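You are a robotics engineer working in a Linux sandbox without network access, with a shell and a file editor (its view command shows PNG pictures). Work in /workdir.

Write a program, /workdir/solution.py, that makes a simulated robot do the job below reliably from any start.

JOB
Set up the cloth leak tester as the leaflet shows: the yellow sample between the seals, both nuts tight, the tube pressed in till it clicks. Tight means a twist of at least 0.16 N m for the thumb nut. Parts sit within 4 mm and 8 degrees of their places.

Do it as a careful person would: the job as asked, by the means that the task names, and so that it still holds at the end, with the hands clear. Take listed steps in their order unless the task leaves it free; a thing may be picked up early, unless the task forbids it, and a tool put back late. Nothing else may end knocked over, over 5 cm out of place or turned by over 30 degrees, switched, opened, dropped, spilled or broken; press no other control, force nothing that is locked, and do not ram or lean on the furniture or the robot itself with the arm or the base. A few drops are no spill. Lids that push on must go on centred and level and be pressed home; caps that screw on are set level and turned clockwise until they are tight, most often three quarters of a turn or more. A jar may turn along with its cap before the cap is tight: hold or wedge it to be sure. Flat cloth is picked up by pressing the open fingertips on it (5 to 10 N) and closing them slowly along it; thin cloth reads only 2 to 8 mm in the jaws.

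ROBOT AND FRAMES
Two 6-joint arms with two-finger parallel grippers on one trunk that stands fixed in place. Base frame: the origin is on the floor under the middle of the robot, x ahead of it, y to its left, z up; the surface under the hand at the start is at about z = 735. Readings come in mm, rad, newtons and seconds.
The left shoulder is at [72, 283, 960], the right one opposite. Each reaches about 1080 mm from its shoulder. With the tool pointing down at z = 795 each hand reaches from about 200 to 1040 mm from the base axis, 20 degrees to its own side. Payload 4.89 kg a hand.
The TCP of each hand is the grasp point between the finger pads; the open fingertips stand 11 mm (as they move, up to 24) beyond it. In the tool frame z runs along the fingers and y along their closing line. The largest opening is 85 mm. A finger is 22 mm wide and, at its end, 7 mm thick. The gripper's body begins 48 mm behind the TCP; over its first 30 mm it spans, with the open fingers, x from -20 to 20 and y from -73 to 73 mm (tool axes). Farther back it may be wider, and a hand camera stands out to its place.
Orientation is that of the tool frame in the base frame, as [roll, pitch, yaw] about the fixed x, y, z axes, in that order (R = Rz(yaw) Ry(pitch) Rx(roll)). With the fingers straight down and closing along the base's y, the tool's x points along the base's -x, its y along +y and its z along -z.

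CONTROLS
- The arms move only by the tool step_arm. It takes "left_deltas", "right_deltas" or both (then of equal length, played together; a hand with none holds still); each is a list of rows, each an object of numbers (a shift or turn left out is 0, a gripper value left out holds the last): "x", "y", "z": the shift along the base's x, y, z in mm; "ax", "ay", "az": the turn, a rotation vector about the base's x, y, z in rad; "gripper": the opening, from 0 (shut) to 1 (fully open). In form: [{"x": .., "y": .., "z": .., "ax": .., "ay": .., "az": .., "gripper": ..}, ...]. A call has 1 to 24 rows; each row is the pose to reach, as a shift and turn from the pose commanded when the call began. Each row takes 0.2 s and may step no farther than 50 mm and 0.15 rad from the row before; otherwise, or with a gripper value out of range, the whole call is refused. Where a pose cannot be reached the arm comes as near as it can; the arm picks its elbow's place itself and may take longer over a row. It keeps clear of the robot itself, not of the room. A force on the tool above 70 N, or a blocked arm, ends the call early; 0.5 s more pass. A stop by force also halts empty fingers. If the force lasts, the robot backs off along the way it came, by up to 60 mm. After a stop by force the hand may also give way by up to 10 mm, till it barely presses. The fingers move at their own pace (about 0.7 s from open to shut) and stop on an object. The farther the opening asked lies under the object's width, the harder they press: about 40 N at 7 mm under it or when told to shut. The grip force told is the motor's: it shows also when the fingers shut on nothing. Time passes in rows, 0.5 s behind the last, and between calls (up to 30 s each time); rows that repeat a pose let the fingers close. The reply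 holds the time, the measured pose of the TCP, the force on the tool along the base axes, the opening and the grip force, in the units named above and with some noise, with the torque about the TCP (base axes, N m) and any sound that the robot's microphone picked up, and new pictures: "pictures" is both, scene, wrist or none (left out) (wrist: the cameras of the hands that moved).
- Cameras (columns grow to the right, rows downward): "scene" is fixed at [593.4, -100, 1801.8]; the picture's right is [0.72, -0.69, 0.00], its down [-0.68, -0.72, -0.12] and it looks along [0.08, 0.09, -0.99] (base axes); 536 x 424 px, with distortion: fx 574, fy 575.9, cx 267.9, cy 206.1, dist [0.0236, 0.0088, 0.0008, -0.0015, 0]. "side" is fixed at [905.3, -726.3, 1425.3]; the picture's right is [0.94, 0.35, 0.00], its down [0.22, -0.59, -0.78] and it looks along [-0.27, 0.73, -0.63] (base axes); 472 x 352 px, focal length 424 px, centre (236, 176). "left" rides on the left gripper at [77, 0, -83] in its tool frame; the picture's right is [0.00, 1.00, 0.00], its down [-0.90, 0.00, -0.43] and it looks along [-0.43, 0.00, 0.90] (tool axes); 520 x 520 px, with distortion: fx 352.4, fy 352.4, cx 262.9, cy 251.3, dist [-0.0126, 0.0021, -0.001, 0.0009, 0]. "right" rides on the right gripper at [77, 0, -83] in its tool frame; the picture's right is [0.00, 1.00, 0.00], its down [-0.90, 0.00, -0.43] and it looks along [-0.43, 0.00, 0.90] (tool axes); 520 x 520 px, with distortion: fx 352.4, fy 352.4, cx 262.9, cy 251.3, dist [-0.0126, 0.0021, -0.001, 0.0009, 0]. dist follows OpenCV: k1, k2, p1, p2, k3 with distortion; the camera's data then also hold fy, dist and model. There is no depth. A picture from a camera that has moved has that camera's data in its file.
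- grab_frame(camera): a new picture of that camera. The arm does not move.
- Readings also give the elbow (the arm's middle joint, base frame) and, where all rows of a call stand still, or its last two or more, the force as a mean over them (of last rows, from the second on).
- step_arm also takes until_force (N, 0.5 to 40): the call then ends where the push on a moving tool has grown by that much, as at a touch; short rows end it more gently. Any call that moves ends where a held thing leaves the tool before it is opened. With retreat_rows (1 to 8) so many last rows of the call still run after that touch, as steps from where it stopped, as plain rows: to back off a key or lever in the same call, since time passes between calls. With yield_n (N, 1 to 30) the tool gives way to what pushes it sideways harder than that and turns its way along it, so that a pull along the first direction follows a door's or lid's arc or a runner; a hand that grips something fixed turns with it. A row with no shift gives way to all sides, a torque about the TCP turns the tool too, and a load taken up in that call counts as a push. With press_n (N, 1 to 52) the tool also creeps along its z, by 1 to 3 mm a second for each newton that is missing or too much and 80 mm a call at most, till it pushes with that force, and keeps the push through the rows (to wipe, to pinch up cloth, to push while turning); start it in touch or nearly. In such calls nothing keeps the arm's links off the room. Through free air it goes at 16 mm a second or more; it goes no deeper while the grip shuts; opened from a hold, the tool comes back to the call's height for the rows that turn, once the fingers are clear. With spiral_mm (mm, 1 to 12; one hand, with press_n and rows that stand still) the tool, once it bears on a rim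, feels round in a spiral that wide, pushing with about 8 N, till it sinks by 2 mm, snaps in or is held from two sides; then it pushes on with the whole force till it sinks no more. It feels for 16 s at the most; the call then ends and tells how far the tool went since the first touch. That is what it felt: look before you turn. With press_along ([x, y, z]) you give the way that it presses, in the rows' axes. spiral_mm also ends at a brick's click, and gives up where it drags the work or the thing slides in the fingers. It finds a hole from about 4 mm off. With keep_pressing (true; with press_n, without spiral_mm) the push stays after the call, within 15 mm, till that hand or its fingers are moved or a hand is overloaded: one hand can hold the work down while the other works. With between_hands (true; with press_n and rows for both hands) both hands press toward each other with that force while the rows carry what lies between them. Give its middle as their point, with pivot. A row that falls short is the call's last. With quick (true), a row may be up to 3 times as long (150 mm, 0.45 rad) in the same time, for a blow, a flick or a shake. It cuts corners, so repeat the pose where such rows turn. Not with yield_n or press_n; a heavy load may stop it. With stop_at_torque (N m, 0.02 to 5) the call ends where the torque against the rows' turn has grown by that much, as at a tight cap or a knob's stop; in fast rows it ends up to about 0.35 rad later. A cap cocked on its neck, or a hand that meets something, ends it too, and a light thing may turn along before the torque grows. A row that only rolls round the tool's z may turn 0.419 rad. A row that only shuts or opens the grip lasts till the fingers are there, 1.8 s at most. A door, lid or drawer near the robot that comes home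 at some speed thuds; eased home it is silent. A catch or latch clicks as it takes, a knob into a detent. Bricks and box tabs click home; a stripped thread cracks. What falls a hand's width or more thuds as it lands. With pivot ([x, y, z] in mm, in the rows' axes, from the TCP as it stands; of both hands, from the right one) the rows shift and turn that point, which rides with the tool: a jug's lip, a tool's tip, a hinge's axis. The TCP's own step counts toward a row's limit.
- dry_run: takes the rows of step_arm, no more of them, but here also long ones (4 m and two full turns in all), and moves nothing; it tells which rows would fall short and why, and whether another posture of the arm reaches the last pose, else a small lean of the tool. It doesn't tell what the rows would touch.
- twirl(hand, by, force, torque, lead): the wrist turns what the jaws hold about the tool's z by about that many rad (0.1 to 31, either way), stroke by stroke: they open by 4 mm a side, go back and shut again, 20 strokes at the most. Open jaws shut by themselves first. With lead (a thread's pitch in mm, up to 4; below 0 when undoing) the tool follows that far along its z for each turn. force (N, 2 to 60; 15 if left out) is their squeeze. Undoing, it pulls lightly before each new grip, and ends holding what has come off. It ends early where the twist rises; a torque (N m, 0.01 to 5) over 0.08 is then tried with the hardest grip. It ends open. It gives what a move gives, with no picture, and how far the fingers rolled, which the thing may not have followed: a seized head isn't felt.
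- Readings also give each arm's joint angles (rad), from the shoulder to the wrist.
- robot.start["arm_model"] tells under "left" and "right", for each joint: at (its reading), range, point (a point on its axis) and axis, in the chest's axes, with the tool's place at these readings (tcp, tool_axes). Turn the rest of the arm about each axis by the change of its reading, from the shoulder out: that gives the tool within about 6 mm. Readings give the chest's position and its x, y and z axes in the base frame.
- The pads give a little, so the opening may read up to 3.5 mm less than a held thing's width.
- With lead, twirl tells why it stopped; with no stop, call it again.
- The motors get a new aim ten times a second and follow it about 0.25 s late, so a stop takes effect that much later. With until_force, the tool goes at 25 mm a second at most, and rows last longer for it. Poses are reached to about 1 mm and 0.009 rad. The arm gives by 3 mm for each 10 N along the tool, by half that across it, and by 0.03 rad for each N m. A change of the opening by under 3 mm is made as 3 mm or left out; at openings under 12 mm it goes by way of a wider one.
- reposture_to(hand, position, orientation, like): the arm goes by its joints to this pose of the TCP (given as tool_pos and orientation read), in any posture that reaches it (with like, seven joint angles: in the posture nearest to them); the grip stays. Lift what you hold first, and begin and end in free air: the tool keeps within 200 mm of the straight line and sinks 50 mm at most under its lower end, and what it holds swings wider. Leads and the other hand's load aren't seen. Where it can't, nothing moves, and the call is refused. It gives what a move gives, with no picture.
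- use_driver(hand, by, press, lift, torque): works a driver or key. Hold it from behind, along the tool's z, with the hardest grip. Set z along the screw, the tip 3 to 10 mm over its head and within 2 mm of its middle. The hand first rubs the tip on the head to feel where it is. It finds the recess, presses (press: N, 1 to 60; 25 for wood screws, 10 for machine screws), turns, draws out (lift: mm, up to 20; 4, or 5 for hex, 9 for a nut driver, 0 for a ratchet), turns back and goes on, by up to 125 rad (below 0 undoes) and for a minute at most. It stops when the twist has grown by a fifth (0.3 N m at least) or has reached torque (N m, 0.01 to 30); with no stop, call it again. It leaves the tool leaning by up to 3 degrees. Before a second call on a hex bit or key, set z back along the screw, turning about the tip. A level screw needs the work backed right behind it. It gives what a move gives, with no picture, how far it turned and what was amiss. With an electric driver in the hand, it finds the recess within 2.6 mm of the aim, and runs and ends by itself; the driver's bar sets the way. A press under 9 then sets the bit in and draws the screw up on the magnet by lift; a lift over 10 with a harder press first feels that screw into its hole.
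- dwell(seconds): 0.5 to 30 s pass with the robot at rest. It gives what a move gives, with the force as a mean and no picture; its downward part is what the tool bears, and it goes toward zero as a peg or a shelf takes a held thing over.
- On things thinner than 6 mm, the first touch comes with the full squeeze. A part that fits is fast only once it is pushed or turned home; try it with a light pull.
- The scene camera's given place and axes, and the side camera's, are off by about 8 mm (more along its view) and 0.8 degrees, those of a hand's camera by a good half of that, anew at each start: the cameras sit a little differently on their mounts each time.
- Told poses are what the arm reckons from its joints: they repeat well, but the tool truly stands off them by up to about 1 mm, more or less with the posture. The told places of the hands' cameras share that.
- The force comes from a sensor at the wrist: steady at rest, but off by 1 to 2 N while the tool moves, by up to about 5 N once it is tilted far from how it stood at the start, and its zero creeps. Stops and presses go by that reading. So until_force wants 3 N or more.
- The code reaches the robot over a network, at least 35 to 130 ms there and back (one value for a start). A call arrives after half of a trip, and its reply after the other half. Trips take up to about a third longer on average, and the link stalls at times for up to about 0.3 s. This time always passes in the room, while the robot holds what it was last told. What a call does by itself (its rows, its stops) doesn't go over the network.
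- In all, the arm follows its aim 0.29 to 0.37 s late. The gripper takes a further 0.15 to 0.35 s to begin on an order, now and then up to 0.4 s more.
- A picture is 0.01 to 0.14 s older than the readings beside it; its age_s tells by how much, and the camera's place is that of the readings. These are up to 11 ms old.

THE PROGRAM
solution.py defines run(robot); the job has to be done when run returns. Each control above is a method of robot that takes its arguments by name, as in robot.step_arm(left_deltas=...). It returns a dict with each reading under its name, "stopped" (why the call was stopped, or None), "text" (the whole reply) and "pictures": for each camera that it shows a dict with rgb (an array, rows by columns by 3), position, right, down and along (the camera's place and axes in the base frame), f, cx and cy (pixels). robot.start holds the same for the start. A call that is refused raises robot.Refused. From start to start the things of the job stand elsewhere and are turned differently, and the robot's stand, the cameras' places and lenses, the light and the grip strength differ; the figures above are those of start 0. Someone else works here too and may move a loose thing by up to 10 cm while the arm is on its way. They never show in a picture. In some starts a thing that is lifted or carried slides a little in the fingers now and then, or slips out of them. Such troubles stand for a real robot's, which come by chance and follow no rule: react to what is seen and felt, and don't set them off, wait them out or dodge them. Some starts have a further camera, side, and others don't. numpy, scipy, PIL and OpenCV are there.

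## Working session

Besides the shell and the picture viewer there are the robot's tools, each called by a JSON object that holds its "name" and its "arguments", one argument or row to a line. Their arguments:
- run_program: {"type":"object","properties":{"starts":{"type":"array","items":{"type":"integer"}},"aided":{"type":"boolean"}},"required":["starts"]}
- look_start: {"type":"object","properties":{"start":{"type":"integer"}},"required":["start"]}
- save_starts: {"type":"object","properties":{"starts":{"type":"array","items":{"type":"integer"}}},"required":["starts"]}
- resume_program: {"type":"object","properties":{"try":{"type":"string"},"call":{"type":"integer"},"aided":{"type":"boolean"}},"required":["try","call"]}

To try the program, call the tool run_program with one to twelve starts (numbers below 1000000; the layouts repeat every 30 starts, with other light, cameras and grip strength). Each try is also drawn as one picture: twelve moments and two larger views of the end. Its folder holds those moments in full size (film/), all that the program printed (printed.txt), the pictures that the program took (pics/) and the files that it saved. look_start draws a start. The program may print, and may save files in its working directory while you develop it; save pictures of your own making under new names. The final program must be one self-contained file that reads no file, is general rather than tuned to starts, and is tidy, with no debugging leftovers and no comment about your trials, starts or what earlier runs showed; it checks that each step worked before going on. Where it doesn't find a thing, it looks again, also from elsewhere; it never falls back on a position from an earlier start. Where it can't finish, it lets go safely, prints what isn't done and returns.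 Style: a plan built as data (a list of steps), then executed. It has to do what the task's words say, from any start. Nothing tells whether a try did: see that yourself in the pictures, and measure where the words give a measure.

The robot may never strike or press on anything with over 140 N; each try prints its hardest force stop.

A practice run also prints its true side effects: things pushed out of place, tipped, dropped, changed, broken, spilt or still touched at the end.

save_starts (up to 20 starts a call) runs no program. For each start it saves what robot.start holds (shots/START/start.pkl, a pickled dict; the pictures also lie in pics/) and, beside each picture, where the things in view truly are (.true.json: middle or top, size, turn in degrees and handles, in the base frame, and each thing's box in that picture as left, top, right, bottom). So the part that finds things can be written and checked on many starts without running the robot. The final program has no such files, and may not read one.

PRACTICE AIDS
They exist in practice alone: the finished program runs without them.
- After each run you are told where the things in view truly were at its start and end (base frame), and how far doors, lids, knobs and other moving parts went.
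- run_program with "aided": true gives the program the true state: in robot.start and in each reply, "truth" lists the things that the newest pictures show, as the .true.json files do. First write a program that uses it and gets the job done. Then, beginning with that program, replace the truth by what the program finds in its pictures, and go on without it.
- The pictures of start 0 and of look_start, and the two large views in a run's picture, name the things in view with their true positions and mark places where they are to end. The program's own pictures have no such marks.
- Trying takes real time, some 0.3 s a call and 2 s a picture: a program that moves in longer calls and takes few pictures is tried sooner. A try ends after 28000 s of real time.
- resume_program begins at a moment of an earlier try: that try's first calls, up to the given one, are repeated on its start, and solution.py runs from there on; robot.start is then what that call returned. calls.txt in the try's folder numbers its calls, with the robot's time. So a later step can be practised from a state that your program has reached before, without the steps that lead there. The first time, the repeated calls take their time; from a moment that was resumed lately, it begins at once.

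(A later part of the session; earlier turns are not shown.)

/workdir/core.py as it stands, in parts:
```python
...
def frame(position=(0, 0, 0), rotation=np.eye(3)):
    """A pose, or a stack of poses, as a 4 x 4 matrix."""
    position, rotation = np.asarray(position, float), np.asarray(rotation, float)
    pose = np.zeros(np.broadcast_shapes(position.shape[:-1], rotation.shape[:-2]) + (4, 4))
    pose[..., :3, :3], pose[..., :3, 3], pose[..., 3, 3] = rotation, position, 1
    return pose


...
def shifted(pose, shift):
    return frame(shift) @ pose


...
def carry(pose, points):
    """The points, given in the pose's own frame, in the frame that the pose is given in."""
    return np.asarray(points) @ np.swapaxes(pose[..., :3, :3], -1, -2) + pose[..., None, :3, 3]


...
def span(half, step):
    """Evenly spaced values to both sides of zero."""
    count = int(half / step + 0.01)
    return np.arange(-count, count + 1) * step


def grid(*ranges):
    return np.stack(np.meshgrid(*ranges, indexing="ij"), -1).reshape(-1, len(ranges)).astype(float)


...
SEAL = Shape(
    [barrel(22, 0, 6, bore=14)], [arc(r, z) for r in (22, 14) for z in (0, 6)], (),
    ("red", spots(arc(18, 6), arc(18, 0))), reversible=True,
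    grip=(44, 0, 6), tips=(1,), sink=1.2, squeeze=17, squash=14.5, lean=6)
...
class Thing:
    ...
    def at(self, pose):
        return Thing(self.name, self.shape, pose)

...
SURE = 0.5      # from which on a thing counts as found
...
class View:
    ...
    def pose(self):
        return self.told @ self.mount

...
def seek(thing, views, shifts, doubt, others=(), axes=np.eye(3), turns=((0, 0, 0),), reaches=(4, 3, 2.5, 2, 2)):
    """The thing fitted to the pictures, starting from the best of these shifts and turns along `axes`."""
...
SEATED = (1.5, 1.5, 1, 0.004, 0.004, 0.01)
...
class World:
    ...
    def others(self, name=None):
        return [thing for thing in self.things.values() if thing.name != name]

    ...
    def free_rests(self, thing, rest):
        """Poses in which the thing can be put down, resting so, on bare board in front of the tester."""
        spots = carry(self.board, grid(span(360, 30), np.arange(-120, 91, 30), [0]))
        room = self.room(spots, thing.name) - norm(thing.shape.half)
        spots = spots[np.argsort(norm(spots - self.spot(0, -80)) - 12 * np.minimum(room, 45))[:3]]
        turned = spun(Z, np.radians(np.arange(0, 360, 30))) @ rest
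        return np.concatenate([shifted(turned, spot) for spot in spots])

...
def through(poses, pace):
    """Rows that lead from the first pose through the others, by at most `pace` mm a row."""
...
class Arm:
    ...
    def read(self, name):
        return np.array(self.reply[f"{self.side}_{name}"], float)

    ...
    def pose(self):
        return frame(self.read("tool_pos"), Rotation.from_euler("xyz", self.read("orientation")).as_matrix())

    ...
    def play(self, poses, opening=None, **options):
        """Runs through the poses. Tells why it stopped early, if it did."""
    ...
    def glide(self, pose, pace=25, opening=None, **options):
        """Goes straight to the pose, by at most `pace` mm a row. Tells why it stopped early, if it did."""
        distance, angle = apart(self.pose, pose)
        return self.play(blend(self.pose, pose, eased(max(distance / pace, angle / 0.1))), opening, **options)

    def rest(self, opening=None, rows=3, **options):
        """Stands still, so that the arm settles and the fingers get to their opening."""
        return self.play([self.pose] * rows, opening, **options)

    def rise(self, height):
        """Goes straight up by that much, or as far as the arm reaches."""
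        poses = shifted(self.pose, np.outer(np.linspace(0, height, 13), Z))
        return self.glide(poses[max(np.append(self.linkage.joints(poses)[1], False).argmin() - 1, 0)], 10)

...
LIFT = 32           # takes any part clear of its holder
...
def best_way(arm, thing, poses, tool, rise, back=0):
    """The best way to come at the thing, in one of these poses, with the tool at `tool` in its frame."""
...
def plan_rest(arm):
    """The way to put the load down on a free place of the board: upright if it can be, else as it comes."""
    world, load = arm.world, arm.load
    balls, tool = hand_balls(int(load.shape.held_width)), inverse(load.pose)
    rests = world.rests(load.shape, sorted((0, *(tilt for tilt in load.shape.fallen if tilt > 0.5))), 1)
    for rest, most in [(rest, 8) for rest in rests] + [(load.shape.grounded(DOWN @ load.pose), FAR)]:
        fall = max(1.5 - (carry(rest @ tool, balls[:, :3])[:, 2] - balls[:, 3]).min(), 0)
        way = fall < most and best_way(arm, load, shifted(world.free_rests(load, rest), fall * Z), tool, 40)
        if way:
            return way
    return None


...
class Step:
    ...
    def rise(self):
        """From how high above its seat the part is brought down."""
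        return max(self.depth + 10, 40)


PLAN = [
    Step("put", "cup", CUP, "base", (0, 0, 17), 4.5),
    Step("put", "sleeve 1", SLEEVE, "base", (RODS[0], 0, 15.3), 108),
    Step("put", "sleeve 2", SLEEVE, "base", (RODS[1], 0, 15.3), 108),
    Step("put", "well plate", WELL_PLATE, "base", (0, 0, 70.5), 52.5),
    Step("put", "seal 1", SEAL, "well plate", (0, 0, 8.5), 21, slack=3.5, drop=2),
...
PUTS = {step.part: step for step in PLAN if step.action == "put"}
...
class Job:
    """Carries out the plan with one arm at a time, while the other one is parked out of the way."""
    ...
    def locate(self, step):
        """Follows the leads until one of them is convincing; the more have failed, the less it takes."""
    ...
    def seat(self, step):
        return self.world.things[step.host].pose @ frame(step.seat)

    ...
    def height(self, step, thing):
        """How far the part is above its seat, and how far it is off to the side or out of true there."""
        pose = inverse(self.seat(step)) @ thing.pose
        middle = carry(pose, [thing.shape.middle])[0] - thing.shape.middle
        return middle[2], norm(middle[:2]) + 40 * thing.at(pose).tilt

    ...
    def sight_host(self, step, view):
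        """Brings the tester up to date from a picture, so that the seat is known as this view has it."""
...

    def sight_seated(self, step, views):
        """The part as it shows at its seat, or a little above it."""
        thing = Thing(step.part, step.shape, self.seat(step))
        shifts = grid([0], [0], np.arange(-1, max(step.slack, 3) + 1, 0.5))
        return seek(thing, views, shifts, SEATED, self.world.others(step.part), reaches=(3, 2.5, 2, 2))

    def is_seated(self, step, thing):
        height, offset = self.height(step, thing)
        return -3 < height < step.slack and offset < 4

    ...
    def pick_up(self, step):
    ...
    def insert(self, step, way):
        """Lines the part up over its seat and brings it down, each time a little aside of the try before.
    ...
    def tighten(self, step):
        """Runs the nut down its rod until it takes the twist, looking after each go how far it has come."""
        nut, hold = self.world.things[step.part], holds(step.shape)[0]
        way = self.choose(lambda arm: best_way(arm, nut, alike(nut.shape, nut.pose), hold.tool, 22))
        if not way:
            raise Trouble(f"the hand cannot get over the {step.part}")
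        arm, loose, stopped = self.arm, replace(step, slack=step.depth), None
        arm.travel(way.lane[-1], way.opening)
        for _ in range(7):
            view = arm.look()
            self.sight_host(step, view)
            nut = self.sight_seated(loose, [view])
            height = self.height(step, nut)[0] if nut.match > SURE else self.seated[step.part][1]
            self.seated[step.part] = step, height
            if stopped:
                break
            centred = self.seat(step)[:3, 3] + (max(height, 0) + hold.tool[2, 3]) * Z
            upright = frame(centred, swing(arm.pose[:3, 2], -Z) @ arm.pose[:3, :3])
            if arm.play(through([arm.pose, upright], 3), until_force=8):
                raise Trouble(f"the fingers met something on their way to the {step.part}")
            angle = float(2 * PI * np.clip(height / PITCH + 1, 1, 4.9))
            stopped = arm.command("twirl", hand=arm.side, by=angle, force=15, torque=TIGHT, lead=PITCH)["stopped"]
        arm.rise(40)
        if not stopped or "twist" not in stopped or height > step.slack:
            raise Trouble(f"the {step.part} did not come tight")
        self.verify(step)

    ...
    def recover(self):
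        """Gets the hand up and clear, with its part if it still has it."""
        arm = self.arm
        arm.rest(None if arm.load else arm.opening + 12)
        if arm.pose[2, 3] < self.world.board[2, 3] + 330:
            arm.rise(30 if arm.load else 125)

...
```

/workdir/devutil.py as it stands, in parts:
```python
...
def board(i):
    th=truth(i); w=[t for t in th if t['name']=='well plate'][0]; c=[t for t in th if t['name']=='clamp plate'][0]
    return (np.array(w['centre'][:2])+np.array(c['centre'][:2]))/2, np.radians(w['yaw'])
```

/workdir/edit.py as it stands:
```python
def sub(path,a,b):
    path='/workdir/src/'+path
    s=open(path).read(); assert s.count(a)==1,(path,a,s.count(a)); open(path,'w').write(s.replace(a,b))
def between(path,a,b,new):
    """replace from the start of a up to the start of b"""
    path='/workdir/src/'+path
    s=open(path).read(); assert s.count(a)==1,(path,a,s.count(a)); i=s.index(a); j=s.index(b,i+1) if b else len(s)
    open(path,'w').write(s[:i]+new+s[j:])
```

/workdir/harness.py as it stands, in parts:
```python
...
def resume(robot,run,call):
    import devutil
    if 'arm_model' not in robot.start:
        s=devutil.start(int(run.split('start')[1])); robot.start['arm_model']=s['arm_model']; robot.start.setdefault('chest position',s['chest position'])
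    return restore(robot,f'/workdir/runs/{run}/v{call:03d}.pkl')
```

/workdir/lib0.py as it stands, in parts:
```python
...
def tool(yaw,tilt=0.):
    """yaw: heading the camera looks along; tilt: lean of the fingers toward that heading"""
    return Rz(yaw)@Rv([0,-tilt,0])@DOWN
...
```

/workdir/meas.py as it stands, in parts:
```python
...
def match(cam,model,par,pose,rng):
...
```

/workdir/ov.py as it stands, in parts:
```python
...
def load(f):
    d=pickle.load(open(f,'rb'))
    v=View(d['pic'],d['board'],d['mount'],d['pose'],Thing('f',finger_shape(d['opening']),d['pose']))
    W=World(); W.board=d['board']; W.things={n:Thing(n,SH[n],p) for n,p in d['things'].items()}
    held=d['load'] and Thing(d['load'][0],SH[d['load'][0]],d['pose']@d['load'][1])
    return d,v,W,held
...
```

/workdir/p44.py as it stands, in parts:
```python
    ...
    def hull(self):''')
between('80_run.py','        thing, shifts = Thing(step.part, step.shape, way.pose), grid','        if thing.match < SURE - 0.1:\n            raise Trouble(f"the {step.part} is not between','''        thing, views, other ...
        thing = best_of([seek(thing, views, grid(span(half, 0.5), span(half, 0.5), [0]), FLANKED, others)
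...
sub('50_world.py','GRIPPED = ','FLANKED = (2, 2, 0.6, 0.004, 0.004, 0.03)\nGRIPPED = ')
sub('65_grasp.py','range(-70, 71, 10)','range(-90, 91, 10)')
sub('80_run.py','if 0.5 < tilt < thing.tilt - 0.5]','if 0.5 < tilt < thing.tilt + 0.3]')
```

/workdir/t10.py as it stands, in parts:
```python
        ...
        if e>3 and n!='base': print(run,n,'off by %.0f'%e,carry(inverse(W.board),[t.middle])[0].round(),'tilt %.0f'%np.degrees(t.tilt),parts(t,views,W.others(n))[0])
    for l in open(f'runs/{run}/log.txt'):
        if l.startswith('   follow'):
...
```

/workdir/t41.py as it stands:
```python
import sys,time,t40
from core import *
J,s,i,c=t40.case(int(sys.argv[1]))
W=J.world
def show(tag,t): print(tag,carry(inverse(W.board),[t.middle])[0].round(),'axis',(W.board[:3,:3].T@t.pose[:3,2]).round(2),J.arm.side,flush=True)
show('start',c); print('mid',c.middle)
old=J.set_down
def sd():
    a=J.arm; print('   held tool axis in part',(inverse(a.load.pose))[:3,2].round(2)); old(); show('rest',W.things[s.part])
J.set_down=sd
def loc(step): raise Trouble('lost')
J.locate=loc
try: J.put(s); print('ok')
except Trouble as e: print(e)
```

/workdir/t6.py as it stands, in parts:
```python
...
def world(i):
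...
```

View /workdir/v/a.png

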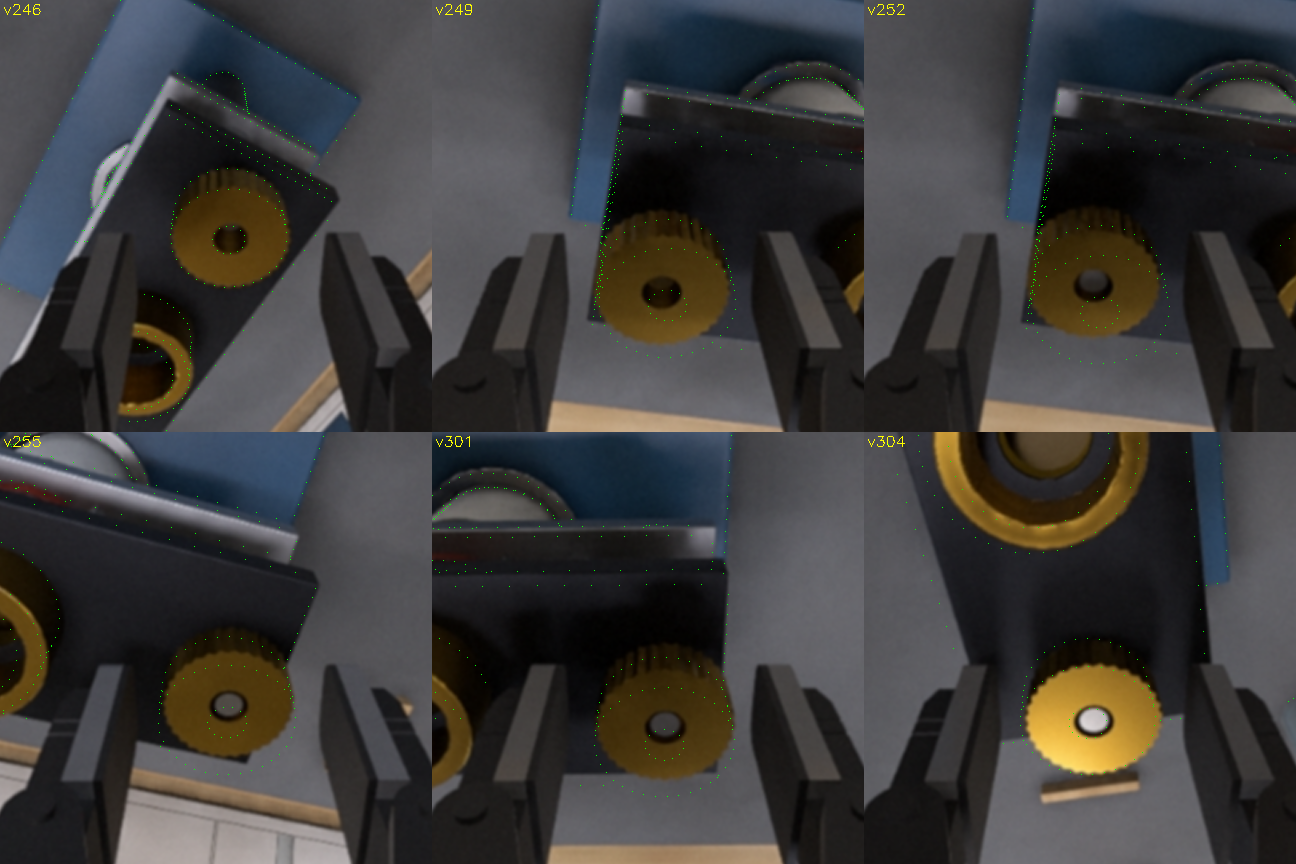

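```bash
cd /workdir; cat > t43.py <<'E'
"""sight_seated old vs new on saved looks"""
import sys,re,glob,pickle
from core import *
import ov
np.set_printoptions(suppress=True,precision=1)
class R: pass
res=[]
for run in sys.argv[1:]:
    lines=open(f'runs/{run}/log.txt').read().split('\n'); last=None; nlook=0; act=None
    for l in lines:
        m=re.match(r'(\d+)L? t.*pictures',l)
        if m: last=int(m[1]); nlook+=1
        if l.startswith('====='): act=l.split()[2]
        if l.startswith('  -- review'): nlook=-10
        m=re.match(r'   seated (.*) (\d\.\d\d) \[',l)
        if m:
            if nlook>=0 :
                d,v,W,held=ov.load(f'runs/{run}/v{last:03d}.pkl')
                J=Job.__new__(Job); J.world=W; J.arm=R(); J.arm.load=None
                J.seated={n:(PLAN[x[0]],x[1]) for n,x in d['seated'].items()}
                step=PUTS[m[1]]
                if act=='tighten': step=replace(step,slack=14.5)
                if step.part not in W.things: continue
                J.sight_host(step,v)
                a=J.sight_seated(step,[v])
                thing = Thing(step.part, step.shape, J.seat(step))
                shifts = grid(span(2,.5), span(2,.5), np.arange(-2.5, max(step.slack, 3) + 1, 0.5))
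                b=seek(thing, [v], shifts, SEATED, W.others(step.part), reaches=(3, 2.5, 2, 2))
                ha,hb=np.array(J.height(step,a)),np.array(J.height(step,b))
                res.append((a.match,b.match))
                if abs(a.match-b.match)>.04 or abs(ha-hb).max()>.5 or b.match<.58: print(run[-3:],last,step.part,'%.2f'%a.match,ha,'%.2f'%b.match,hb,flush=True)
            nlook=0
res=np.array(res); print(len(res),res.mean(0),(res<.58).sum(0))
E
export OMP_NUM_THREADS=1; python3 t43.py 020_start100 020_start132 020_start145 021_start153 021_start158 021_start161 021_start168 021_start171
```

```text
100 58 sleeve 1 0.79 [-1.   0.2] 0.81 [0.8 0.7]
100 78 sleeve 2 0.81 [-1.2  0.3] 0.82 [-2.4  0.1]
100 121 seal 1 0.81 [0.3 0.6] 0.78 [-1.3  1.5]
100 201 nut 1 0.78 [7.7 0.4] 0.79 [8.4 0.6]
100 235 nut 2 0.77 [9.7 0.6] 0.79 [8.5 1.1]
100 237 nut 2 0.73 [10.   0.6] 0.79 [8.6 1.4]
100 250 nut 1 0.74 [0.3 0.4] 0.76 [0.9 0.8]
100 280 tube 0.63 [-1.3  0.3] 0.73 [-1.2  0.8]
132 61 cup 0.81 [-0.6  0.7] 0.86 [-0.5  1. ]
132 88 sleeve 1 0.85 [-0.8  0.1] 0.87 [0.1 0.4]
132 149 seal 1 0.81 [-0.   0.6] 0.79 [-0.9  0.9]
132 167 hoop 0.76 [0.1 0.3] 0.74 [-0.5  0.2]
132 208 clamp plate 0.68 [0.9 1.2] 0.81 [0.1 2.2]
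132 225 nut 1 0.78 [7.8 0.3] 0.77 [8.8 1. ]
132 227 nut 1 0.76 [8.1 0.5] 0.77 [8.8 1. ]
132 230 nut 1 0.55 [5.6 0.6] 0.62 [4.8 1.2]
132 233 nut 1 0.61 [2.4 0.6] 0.63 [1.9 1.2]
132 236 nut 1 0.61 [0.1 0.6] 0.67 [0.8 0.9]
132 238 nut 1 0.71 [0.1 0.7] 0.74 [0.9 1. ]
132 257 nut 2 0.70 [8.4 0.6] 0.71 [8.9 0.9]
132 260 nut 2 0.58 [5.5 0.1] 0.59 [4.7 0.9]
132 263 nut 2 0.56 [2.  0.1] 0.56 [1.2 0.9]
132 270 nut 1 0.66 [0.2 0.6] 0.71 [1. 1.]
132 273 nut 1 0.67 [0.1 0.6] 0.70 [0.6 0.9]
132 275 nut 1 0.72 [-0.1  0.7] 0.75 [0.9 1.1]
132 365 funnel 0.64 [-0.1  1.2] 0.78 [-0.1  2.7]
145 299 nut 1 0.65 [0.4 0.5] 0.68 [1.1 1. ]
145 321 nut 2 0.68 [9.  0.4] 0.69 [8.3 0.6]
145 324 nut 2 0.54 [6.  0.1] 0.56 [4.9 1.2]
145 327 nut 2 0.57 [2.9 0.5] 0.61 [1.9 1.1]
145 330 nut 2 0.51 [-0.6  0.5] 0.58 [0.4 1.4]
145 364 tube 0.76 [0.1 0.2] 0.74 [-1.3  0.8]
153 45 cup 0.72 [-0.9  0.1] 0.80 [-0.2  1.1]
153 67 sleeve 1 0.81 [-0.5  0.4] 0.80 [0.8 0.2]
153 107 sleeve 2 0.74 [-1.   0.5] 0.76 [0.3 0.6]
153 165 seal 1 0.71 [-0.3  0.4] 0.70 [-1.5  0.9]
153 226 clamp plate 0.59 [-2.4  0.3] 0.80 [-2.2  0.8]
153 249 nut 1 0.49 [0.7 0.7] 0.62 [1.7 1.6]
153 252 nut 1 0.23 [-1.2  0.6] 0.61 [-0.6  2.2]
153 255 nut 1 0.41 [0.8 0.3] 0.66 [-1.6  2.1]
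153 260 nut 1 0.53 [1.2 0.7] 0.64 [-1.4  2.1]
153 263 nut 1 0.55 [-0.2  0.8] 0.61 [-1.8  2.1]
153 265 nut 1 0.57 [0.8 0.5] 0.68 [-2.4  2.1]
153 290 nut 2 0.65 [4.4 0.5] 0.69 [5.9 1.3]
153 292 nut 2 0.55 [4.5 0.7] 0.62 [6.  1.7]
153 295 nut 2 0.55 [2.2 0.7] 0.59 [3.6 1.9]
153 298 nut 2 0.52 [-0.7  0.9] 0.56 [-0.1  1.6]
153 301 nut 2 0.19 [-1.1  0.5] 0.57 [-1.3  1.7]
153 304 nut 2 0.24 [-1.1  0.1] 0.67 [-0.9  1.3]
153 306 nut 2 0.36 [-0.5  0.5] 0.71 [-1.   1.6]
153 318 nut 1 0.62 [-1.4  0.5] 0.68 [-1.4  0.8]
153 320 nut 1 0.69 [-1.2  0.8] 0.72 [0.2 1.7]
153 338 tube 0.69 [1.1 0.8] 0.67 [0.6 0.2]
153 347 tube 0.66 [-0.7  0.4] 0.66 [-1.6  1.1]
158 81 sleeve 2 0.83 [-0.9  0.3] 0.86 [0.9 0.7]
158 182 clamp plate 0.80 [-0.9  0.7] 0.81 [-0.3  1.2]
158 205 nut 1 0.66 [4.9 0.7] 0.69 [4.  1.2]
158 213 nut 1 0.77 [0.2 0.6] 0.78 [0.8 0.8]
158 235 nut 2 0.63 [6.  0.6] 0.65 [4.6 1.5]
158 238 nut 2 0.66 [2.3 0.3] 0.65 [1.  1.3]
158 243 nut 2 0.68 [0.2 0.5] 0.67 [-0.6  0.7]
158 267 tube 0.66 [1.8 0.4] 0.67 [-0.1  0.7]
158 275 tube 0.66 [0.7 0.4] 0.67 [-0.9  0.8]
161 59 sleeve 1 0.81 [-0.3  0.1] 0.80 [2.8 1. ]
161 153 seal 1 0.85 [-0.1  0.2] 0.84 [-0.8  0.6]
161 208 seal 2 0.35 [-0.3  0.2] 0.85 [-0.6  2.3]
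161 263 nut 1 0.74 [8.3 0.7] 0.75 [8.9 0.9]
161 265 nut 1 0.71 [8.2 0.5] 0.73 [9.2 0.9]
161 268 nut 1 0.60 [5.2 0.7] 0.64 [5.  1.1]
161 274 nut 1 0.65 [0.  0.5] 0.72 [1.  0.9]
161 276 nut 1 0.73 [0.1 0.7] 0.74 [1.2 1. ]
161 295 nut 2 0.70 [8.1 0.2] 0.70 [8.6 0.4]
161 301 nut 2 0.69 [2.2 0.4] 0.73 [1.6 0.8]
161 306 nut 2 0.72 [0.6 0.4] 0.72 [-0.4  0.8]
161 330 tube 0.73 [1.6 0.3] 0.74 [1.  0.8]
168 38 cup 0.81 [-0.4  0.8] 0.81 [0.1 1.1]
168 60 sleeve 1 0.78 [-1.1  0.4] 0.78 [-2.4  0.5]
168 83 sleeve 2 0.67 [0.5 0.4] 0.70 [-0.6  1. ]
168 119 seal 1 0.78 [0.6 0.6] 0.80 [-0.3  1.1]
168 177 clamp plate 0.81 [-0.5  0.9] 0.82 [0.2 1.2]
168 199 nut 1 0.57 [4.3 0.2] 0.60 [3.8 0.6]
168 202 nut 1 0.60 [2.  0.5] 0.62 [1.1 1. ]
168 233 nut 2 0.54 [5.4 0.4] 0.56 [5.2 0.8]
168 239 nut 2 0.60 [1.7 0.3] 0.62 [0.9 0.7]
168 246 nut 1 0.64 [1.1 0.6] 0.69 [1.3 0.8]
168 248 nut 1 0.77 [0.6 0.7] 0.76 [1.4 1. ]
171 56 sleeve 1 0.76 [-1.2  0.5] 0.76 [-2.5  0.7]
171 113 seal 1 0.75 [-0.3  0.5] 0.73 [-1.7  1.2]
171 184 nut 1 0.67 [9.2 0.3] 0.69 [7.9 0.7]
171 186 nut 1 0.67 [9.  0.3] 0.68 [8.3 0.7]
171 189 nut 1 0.65 [4.3 0.4] 0.69 [4.9 0.8]
171 219 nut 2 0.71 [10.6  0.7] 0.75 [9.3 1.1]
171 221 nut 2 0.64 [10.6  0.8] 0.73 [9.1 1.7]
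171 224 nut 2 0.49 [3.5 0.6] 0.63 [4.9 1.5]
171 227 nut 2 0.55 [1.1 0.5] 0.63 [1.3 0.8]
171 230 nut 2 0.58 [0.5 0.3] 0.57 [0.2 0.4]
171 234 nut 1 0.66 [0.1 0.6] 0.72 [1.  1.1]
171 237 nut 1 0.57 [-0.   0.4] 0.64 [0.5 0.7]
171 239 nut 1 0.73 [-0.4  0.5] 0.77 [0.8 1. ]
211 [0.7 0.7] [26  6]
```

```bash
cd /workdir; cat > p45.py <<'E'
from edit import *
between('80_run.py','    def sight_seated(self','    def is_seated(','''    def sight_seated(self, step, views):
        """The part as it shows at its seat or a little above it; aside of it, where that suits the pictures better."""
        thing, others = Thing(step.part, step.shape, self.seat(step)), self.world.others(step.part)
        heights = np.arange(-1, max(step.slack, 3) + 1, 0.5)
        centred, aside = (seek(thing, views, grid(span(half, 0.5), span(half, 0.5), heights), SEATED, others,
                               reaches=(3, 2.5, 2, 2)) for half in (0, 2))
        return aside if aside.match > centred.match + 0.07 else centred

''')
sub('80_run.py','''            nut = self.sight_seated(loose, [view])
            height = self.height(step, nut)[0] if nut.match > SURE else self.seated[step.part][1]
            self.seated[step.part] = step, height
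            if stopped:
                break
            centred = self.seat(step)[:3, 3] + (max(height, 0) + hold.tool[2, 3]) * Z
''','''            nut = self.sight_seated(loose, [view])
            if nut.match < SURE:
                nut = nut.at(self.seat(step) @ frame(self.seated[step.part][1] * Z))
            height = self.height(step, nut)[0]
            self.seated[step.part] = step, height
            if stopped:
                break
            centred = nut.pose[:3, 3] + (max(-height, 0) + hold.tool[2, 3]) * Z
''')
sub('65_grasp.py','''        fall = max(1.5 - (carry(rest @ tool, balls[:, :3])[:, 2] - balls[:, 3]).min(), 0)
        way = fall < most and best_way(arm, load, shifted(world.free_rests(load, rest), fall * Z), tool, 40)
        if way:
            return way
''','''        overhang = 1.5 - (carry(rest @ tool, balls[:, :3])[:, 2] - balls[:, 3]).min()
        for fall in (0, overhang) if 0 < overhang < most else (0,):
            way = best_way(arm, load, shifted(world.free_rests(load, rest), fall * Z), tool, 40)
            if way:
                return way
''')
E
cat edit.py; python3 p45.py; python3 build.py; grep -n -A12 "def sight_seated" core.py; export OMP_NUM_THREADS=1; python3 t41.py 3; cat dev_solution.py
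```

```text
def sub(path,a,b):
    path='/workdir/src/'+path
    s=open(path).read(); assert s.count(a)==1,(path,a,s.count(a)); open(path,'w').write(s.replace(a,b))
def between(path,a,b,new):
    """replace from the start of a up to the start of b"""
    path='/workdir/src/'+path
    s=open(path).read(); assert s.count(a)==1,(path,a,s.count(a)); i=s.index(a); j=s.index(b,i+1) if b else len(s)
    open(path,'w').write(s[:i]+new+s[j:])
1514:    def sight_seated(self, step, views):
1515-        """The part as it shows at its seat or a little above it; aside of it, where that suits the pictures better."""
1516-        thing, others = Thing(step.part, step.shape, self.seat(step)), self.world.others(step.part)
1517-        heights = np.arange(-1, max(step.slack, 3) + 1, 0.5)
1518-        centred, aside = (seek(thing, views, grid(span(half, 0.5), span(half, 0.5), heights), SEATED, others,
1519-                               reaches=(3, 2.5, 2, 2)) for half in (0, 2))
1520-        return aside if aside.match > centred.match + 0.07 else centred
1521-
1522-    def is_seated(self, step, thing):
1523-        height, offset = self.height(step, thing)
1524-        return -3 < height < step.slack and offset < 4
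1525-
1526-    def verify(self, step):
start [-125. -108.   22.] axis [-0. -0. -1.] right
mid [574.1 -97.9 768. ]
   held tool axis in part [ 0.5 -0.   0.9]
rest [   0. -120.   47.] axis [-0.  1.  0.] right
ok
import sys; sys.path.insert(0,'/workdir')
import core, harness
def run(robot):
    core.run(harness.install(robot))
```

```bash
cd /workdir; cp solution.py solution_keep.py; cat > solution.py <<'E'
import sys; sys.path.insert(0,'/workdir')
import core, harness
from core import *
def run(robot):
    job=harness.resume(robot,'021_start161',104); step=PUTS['seal 1']; arm=job.arm
    for k in range(15):
        SEAL.sink,SEAL.squeeze,SEAL.squash=[(1.2,17,14.5),(1.2,21,18),(2.2,17,14.5)][k%3]
        try:
            if step.part not in job.world.things: job.locate(step)
            job.pick_up(step)
            w=arm.read('width'); f=arm.read('grasp_force')
            seen=arm.held
            arm.glide(shifted(arm.pose,-(LIFT-1.5)*Z),6)
            print(k,SEAL.sink,SEAL.squeeze,'held',w,f,'load',(arm.load.middle).round(1),'tilt %.1f'%np.degrees(seen.tilt))
            job.world.things[step.part],arm.load=arm.held,None
            arm.rest(58); arm.rise(90)
        except Trouble as e:
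            print(k,SEAL.sink,SEAL.squeeze,e); job.recover()
E
```

```text
(no output)
```

{"name": "resume_program", "arguments": {
  "try": "021_start161",
  "call": 104
}}

```text
start 161: the program ran to its end; ended at 632 s after 163 calls; force stops 0; side effects: none; picture: runs/022_start161/film.png
truly, at the start (base frame, mm): drip cup middle [320.0, -536.0, 769.0], turned -14.0 degrees; leg sleeve middle [266.0, -202.0, 762.0], turned 14.0 degrees; leg sleeve middle [354.0, -452.0, 773.0], turned -24.0 degrees; well plate middle [445.0, -320.0, 769.0], turned -90.0 degrees; seal ring middle [550.0, -390.0, 757.0], turned -90.0 degrees; seal ring middle [550.0, -305.0, 757.0], turned -90.0 degrees; cloth sample hoop middle [550.0, -220.0, 758.0], turned -90.0 degrees; clamp plate middle [445.0, -780.0, 766.0], turned -90.0 degrees; funnel middle [478.0, -907.0, 776.0], turned -32.0 degrees; thumb nut middle [321.0, -729.0, 753.0], turned 45.0 degrees; thumb nut middle [335.0, -790.0, 753.0], turned -90.0 degrees; sight tube middle [555.0, -720.0, 821.0], turned -90.0 degrees
truly, at the end (base frame, mm): drip cup middle [465.0, -550.0, 785.0], turned 32.0 degrees; leg sleeve middle [465.0, -492.0, 789.0], turned -13.0 degrees; leg sleeve middle [465.0, -608.0, 789.0], turned -9.0 degrees; well plate middle [465.0, -550.0, 832.0], turned -90.0 degrees; seal ring middle [548.0, -391.0, 757.0], turned -106.0 degrees; seal ring middle [550.0, -305.0, 757.0], turned -90.0 degrees; cloth sample hoop middle [550.0, -220.0, 758.0], turned -90.0 degrees; clamp plate middle [445.0, -780.0, 766.0], turned -90.0 degrees; funnel middle [478.0, -907.0, 776.0], turned -32.0 degrees; thumb nut middle [321.0, -729.0, 753.0], turned 45.0 degrees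; thumb nut middle [335.0, -790.0, 753.0], turned -90.0 degrees; sight tube middle [555.0, -720.0, 821.0], turned -90.0 degrees; tester base middle [465.0, -550.0, 807.0], turned -90.0 degrees; grey work board middle [445.0, -550.0, 753.0], turned -90.0 degrees; tester leaflet middle [720.0, -550.0, 868.0], turned -90.0 degrees
0 1.2 17 held 28.9 7.4 load [ 0.1 -0.  20.7] tilt 0.1
1 1.2 21 held 25.9 11.9 load [-0.9 -0.  20.7] tilt 0.5
2 2.2 17 held 28.9 7.5 load [ 0.1 -0.  18.8] tilt 0.6
3 1.2 17 held 28.4 7.5 load [-0.3 -0.  20.9] tilt 0.2
4 1.2 21 held 25.7 12.9 load [-0.  -0.  19.5] tilt 0.2
5 2.2 17 the fingers did not get the seal 1
6 1.2 17 the fingers did not get the seal 1
7 1.2 21 held 25.9 12.6 load [ 0.4 -0.  19.8] tilt 0.5
8 2.2 17 held 28.9 7.4 load [-0.2 -0.  19.6] tilt 0.5
9 1.2 17 the seal 1 slipped out of the fingers
10 1.2 21 held 25.7 11.3 load [ 0.3 -0.  20.7] tilt 0.1
11 2.2 17 held 28.1 6.6 load [ 0.6 -0.1 18.7] tilt 0.6
12 1.2 17 held 28.4 6.7 load [-0.5 -0.1 20.3] tilt 0.2
13 1.2 21 held 25.7 11.4 load [-0.3 -0.  20.5] tilt 0.4
14 2.2 17 held 28.9 6.0 load [ 0.7 -0.  20.2] tilt 0.3
```

```bash
cd /workdir; cp solution.py exp_seal.py; cp solution_keep.py solution.py; grep -E ' g2[37] |Trouble|!!!' -B1 runs/022_start161/log.txt | grep -E '^[0-9]' | sed -E 's/ w[0-9]+ / /; s/ +/ /g' | cut -c1-150
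```

```text
5 t291 4r d [-0.5 -0.1 -0.8] err [ 0.2 0.2 -0.1] z 777.7 F [0.1 0.4 0.4] w 58.3 0.0 
6 t293 3r g27 d [0. 0. 0.] err [ 0. -0.3 0.6] z 778.3 F [-0.3 0.7 2.9] w 28.4 7.9 
16 t314 4r d [-0.7 -0.2 -1.7] err [-0.5 -0.1 0.4] z 778.7 F [0.6 0.6 0.5] w 58.3 0.0 
17 t316 3r g23 d [0. 0. 0.] err [ 0. 0. -0.5] z 778.2 F [-0.2 0.6 -0.3] w 25.9 12.2 
27 t337 5r d [ 0.1 0.2 -3.6] err [-0. -0.3 -0.7] z 776.5 F [0.1 0.1 0. ] w 58.3 0.1 
28 t339 3r g27 d [0. 0. 0.] err [-0.1 0. 0.5] z 777.0 F [-0.2 0.4 -0.2] w 28.9 7.4 
38 t360 5r d [-0. 0.5 -2.2] err [-0.1 -0.1 0.2] z 778.7 F [-0.2 0.5 -0.2] w 58.3 0.0 
39 t362 3r g27 d [0. 0. 0.] err [-0.2 0.2 0.3] z 779.0 F [-1.9 1.5 2.3] w 28.9 8.0 
49 t382 5r d [-0.4 0.1 -2.4] err [-0.4 0.7 -0.9] z 777.4 F [-0.1 0. 0. ] w 58.1 0.1 
50 t384 3r g23 d [0. 0. 0.] err [ 0.7 -0.5 0.6] z 778.0 F [ 0.2 0.2 -0.3] w 25.7 13.3 
60 t405 5r d [ 0.9 -0.4 -3.6] err [ 0.3 -0.4 0.2] z 777.8 F [0.2 0.6 0.2] w 58.1 0.1 
61 t408 3r g27 d [0. 0. 0.] err [-0.4 0.4 0.4] z 778.2 F [-1. 1.2 1.5] w 24.3 19.7 
68 t424 5r d [ 0.3 -0.4 -2.5] err [-0.1 0.5 -0.9] z 777.4 F [ 0.5 0.1 -0.1] w 58.1 0.2 
69 t426 3r g27 d [0. 0. 0.] err [-0.4 -0.3 0.9] z 778.3 F [-0.4 0.1 0.9] w 24.3 19.1 
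76 t442 4r d [-0. 0.1 -1.6] err [-0.1 0.1 -0.6] z 777.6 F [0.1 0.2 0.5] w 58.3 0.1 
77 t444 3r g23 d [0. 0. 0.] err [0. 0. 0.7] z 778.3 F [0.1 0.3 0.5] w 25.9 12.4 
87 t465 5r d [ 0.1 -0.2 -3.7] err [-0.1 0.3 0.4] z 777.9 F [ 0.1 -0.1 0.3] w 58.1 0.0 
88 t467 3r g27 d [0. 0. 0.] err [-0.1 0.1 -0.5] z 777.4 F [-0.1 -0.1 0.7] w 28.9 7.2 
98 t488 4r d [-0.2 -0.1 -2. ] err [-0.7 0.1 0.2] z 778.5 F [0.3 0.1 0. ] w 58.3 0.0 
99 t491 3r g27 d [0. 0. 0.] err [ 0.3 -0.2 0.1] z 778.6 F [0.2 0.3 0. ] w 28.1 8.3 
114 t528 3r g23 d [0. 0. 0.] err [0. 0. 0.6] z 778.6 F [ 0.1 -0.3 3.3] w 25.7 11.5 
124 t548 5r d [-0.3 -0.1 -3.3] err [ 0.1 0. -0.9] z 776.3 F [ 0.3 -0.4 0. ] w 58.1 0.1 
125 t551 3r g27 d [0. 0. 0.] err [0. 0.4 1.7] z 778.0 F [0. 0.1 3. ] w 28.4 7.1 
135 t572 5r d [-0.1 0.6 -2.9] err [ 0.6 0.7 -0.1] z 778.2 F [ 0.1 -0.1 -0.2] w 58.1 0.0 
136 t574 3r g27 d [0. 0. 0.] err [0. 0. 0.3] z 778.5 F [-0.1 -0.3 2.8] w 28.4 7.1 
146 t595 5r d [-0.4 -0.3 -2.3] err [ 0.6 -0.1 0.2] z 778.4 F [ 0. -0.1 -0.3] w 58.1 0.0 
147 t597 3r g23 d [0. 0. 0.] err [0.1 0. 0.1] z 778.5 F [-0.2 -0.2 2.4] w 25.7 11.9 
157 t618 5r d [-0.9 -0.3 -3.7] err [-0.4 -0.2 0.7] z 778.0 F [-0.2 0.8 0.1] w 58.1 0.0 
158 t621 3r g27 d [0. 0. 0.] err [-0.1 0. 0.3] z 778.3 F [-1.1 0.3 3.3] w 28.9 4.6 STOP row 3: the held thing left the tool 
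```

```bash
cd /workdir; grep -n -A3 "^SEAL" src_v2/20_shapes.py; grep -l "squeeze" p*.py | xargs grep -n "squeeze=1" | cut -c1-200; for r in runs/01[4-8]*; do grep -A12 'put seal' $r/log.txt | grep -E ' 3r +g[23][0-9] ' | sed -E 's/.* (g[0-9]+) .* w ([0-9.]+) ([0-9.]+).*/\1:\2\/\3/' | tr '\n' ' '; done; echo; export OMP_NUM_THREADS=1; R=runs/022_start161; ls $R/*.pkl | xargs -n1 basename | tr '\n' ' '
```

```text
143:SEAL = Shape(
144-    [barrel(22, 0, 6, bore=14)], [arc(r, z) for r in (22, 14) for z in (0, 6)], (),
145-    ("red", spots(arc(18, 6), arc(18, 0))), reversible=True,
146-    grip=(44, 0, 6), tips=(1,), squeeze=19, squash=16, lean=6)
10:sub('20_shapes.py','''tips=(1,), squeeze=19, squash=16, lean=6)''','''tips=(1,), sink=1.2, squeeze=17, squash=14.5, lean=6)''')
g25:28.4/9.7 g25:28.8/9.7 g25:27.5/12.3 g25:28.1/12.2 g25:27.9/10.1 g25:25.2/0.0 g25:27.5/10.8 g25:27.5/11.0 g25:27.7/8.6 g25:27.3/7.8 g25:27.2/9.5 g25:27.2/9.3 g25:27.6/12.8 g25:27.1/13.0 g25:28.4/10.8 g25:28.4/10.8 g25:28.5/8.5 g25:28.5/8.7 g25:28.3/10.8 g25:27.9/10.4 g25:28.5/9.5 g25:28.1/10.3 g25:24.8/0.4 g37:36.6/0.1 g25:25.5/2.3 g37:36.6/0.1 g25:28.1/8.0 g25:28.3/9.0 g25:27.9/10.6 g25:27.9/10.1 g25:27.6/8.9 g25:27.3/9.1 
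v002.pkl v004.pkl v008.pkl v013.pkl v015.pkl v019.pkl v024.pkl v026.pkl v030.pkl v035.pkl v037.pkl v041.pkl v046.pkl v048.pkl v052.pkl v057.pkl v059.pkl v065.pkl v067.pkl v073.pkl v075.pkl v079.pkl v084.pkl v086.pkl v090.pkl v095.pkl v097.pkl v104.pkl v106.pkl v109.pkl v111.pkl v113.pkl v116.pkl v121.pkl v123.pkl v127.pkl v132.pkl v134.pkl v138.pkl v143.pkl v145.pkl v149.pkl v154.pkl v156.pkl v160.pkl grep: runs/018_start100/log.txt: No such file or directory
grep: runs/018_start104/log.txt: No such file or directory
grep: runs/018_start107/log.txt: No such file or directory
grep: runs/018_start110/log.txt: No such file or directory
```

```bash
cd /workdir; cat > solution.py <<'E'
import sys; sys.path.insert(0,'/workdir')
import core, harness
from core import *
def run(robot):
    job=harness.resume(robot,'021_start161',104); step=PUTS['seal 1']; arm=job.arm
    V=[(1.2,21,18),(1.2,12,10),(1.2,17,14.5),(1.2,21,18)]; res={}
    for k in range(44):
        v=SEAL.sink,SEAL.squeeze,SEAL.squash=V[k%4]
        try:
            if step.part not in job.world.things: job.locate(step)
            job.pick_up(step)
            w=arm.read('width'); f=arm.read('grasp_force'); seen=arm.held
            if k==0: print('closing axis',(job.world.board[:3,:3].T@arm.pose[:3,1]).round(2))
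            p=arm.pose
            arm.play(through([p,shifted(p,[0,-12,0]),p,shifted(p,-(LIFT-1.5)*Z)],8))
            r='%.0f/%.0f'%(w,f)
            job.world.things[step.part],arm.load=arm.held,None
            arm.rest(58); arm.rise(90)
        except Trouble as e:
            r='X:'+str(e)[-22:]; job.recover()
        res.setdefault(v,[]).append(r)
    for v in res: print(v,*res[v])
E
```

```text
(no output)
```

{"name": "resume_program", "arguments": {
  "try": "021_start161",
  "call": 104
}}

```text
start 161: the program ran to its end; ended at 1351 s after 500 calls; force stops 0; side effects: none; picture: runs/023_start161/film.png
truly, at the start (base frame, mm): drip cup middle [320.0, -536.0, 769.0], turned -14.0 degrees; leg sleeve middle [266.0, -202.0, 762.0], turned 14.0 degrees; leg sleeve middle [354.0, -452.0, 773.0], turned -24.0 degrees; well plate middle [445.0, -320.0, 769.0], turned -90.0 degrees; seal ring middle [550.0, -390.0, 757.0], turned -90.0 degrees; seal ring middle [550.0, -305.0, 757.0], turned -90.0 degrees; cloth sample hoop middle [550.0, -220.0, 758.0], turned -90.0 degrees; clamp plate middle [445.0, -780.0, 766.0], turned -90.0 degrees; funnel middle [478.0, -907.0, 776.0], turned -32.0 degrees; thumb nut middle [321.0, -729.0, 753.0], turned 45.0 degrees; thumb nut middle [335.0, -790.0, 753.0], turned -90.0 degrees; sight tube middle [555.0, -720.0, 821.0], turned -90.0 degrees
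truly, at the end (base frame, mm): drip cup middle [465.0, -550.0, 785.0], turned 32.0 degrees; leg sleeve middle [465.0, -492.0, 789.0], turned -13.0 degrees; leg sleeve middle [465.0, -608.0, 789.0], turned -9.0 degrees; well plate middle [465.0, -550.0, 832.0], turned -90.0 degrees; seal ring middle [539.0, -382.0, 757.0], turned -76.0 degrees; seal ring middle [550.0, -305.0, 757.0], turned -90.0 degrees; cloth sample hoop middle [550.0, -220.0, 758.0], turned -90.0 degrees; clamp plate middle [445.0, -780.0, 766.0], turned -90.0 degrees; funnel middle [478.0, -907.0, 776.0], turned -32.0 degrees; thumb nut middle [321.0, -729.0, 753.0], turned 45.0 degrees; thumb nut middle [335.0, -790.0, 753.0], turned -90.0 degrees; sight tube middle [555.0, -720.0, 821.0], turned -90.0 degrees; tester base middle [465.0, -550.0, 807.0], turned -90.0 degrees; grey work board middle [445.0, -550.0, 753.0], turned -90.0 degrees; tester leaflet middle [720.0, -550.0, 868.0], turned -90.0 degrees
closing axis [-1.    0.   -0.01]
(1.2, 21, 18) 26/13 26/13 26/12 26/12 26/12 26/12 26/12 26/12 26/12 25/12 26/11 26/12 26/11 26/12 26/11 25/12 26/11 26/13 26/14 26/13 26/13 26/12
(1.2, 12, 10) 32/4 32/5 32/4 32/4 X:ped out of the fingers 31/4 33/3 32/3 32/4 32/4 32/5
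(1.2, 17, 14.5) 29/7 29/7 29/7 29/7 28/7 29/6 X:ped out of the fingers 28/6 X:ped out of the fingers 29/7 28/9
```

```bash
cd /workdir; cp solution.py exp_seal.py; python3 - <<'E'
from edit import *
sub('20_shapes.py','sink=1.2, squeeze=17, squash=14.5','sink=1.2, squeeze=21, squash=18')
E
python3 build.py; awk 'length>120{print FILENAME": "FNR}' core.py; cp dev_solution.py solution.py; grep -n "sink=1.2" core.py; export OMP_NUM_THREADS=1; timeout 500 python3 fake.py 1 25 12
```

```text
254:    grip=(44, 0, 6), tips=(1,), sink=1.2, squeeze=21, squash=18, lean=6)
1 [4, 10] rrrrrrrrrrrrrrrr t487 [5]
25 [4, 10] rrrrlllllllllllr t544 [5, 7]
12 [4, 10] rrrrrrrrrrrrrrrr t479 [5]
```

```bash
cd /workdir; cp core.py solution.py; rm -rf src_v4; cp -r src src_v4; cp core.py core_v4.py
```

```text
(no output)
```

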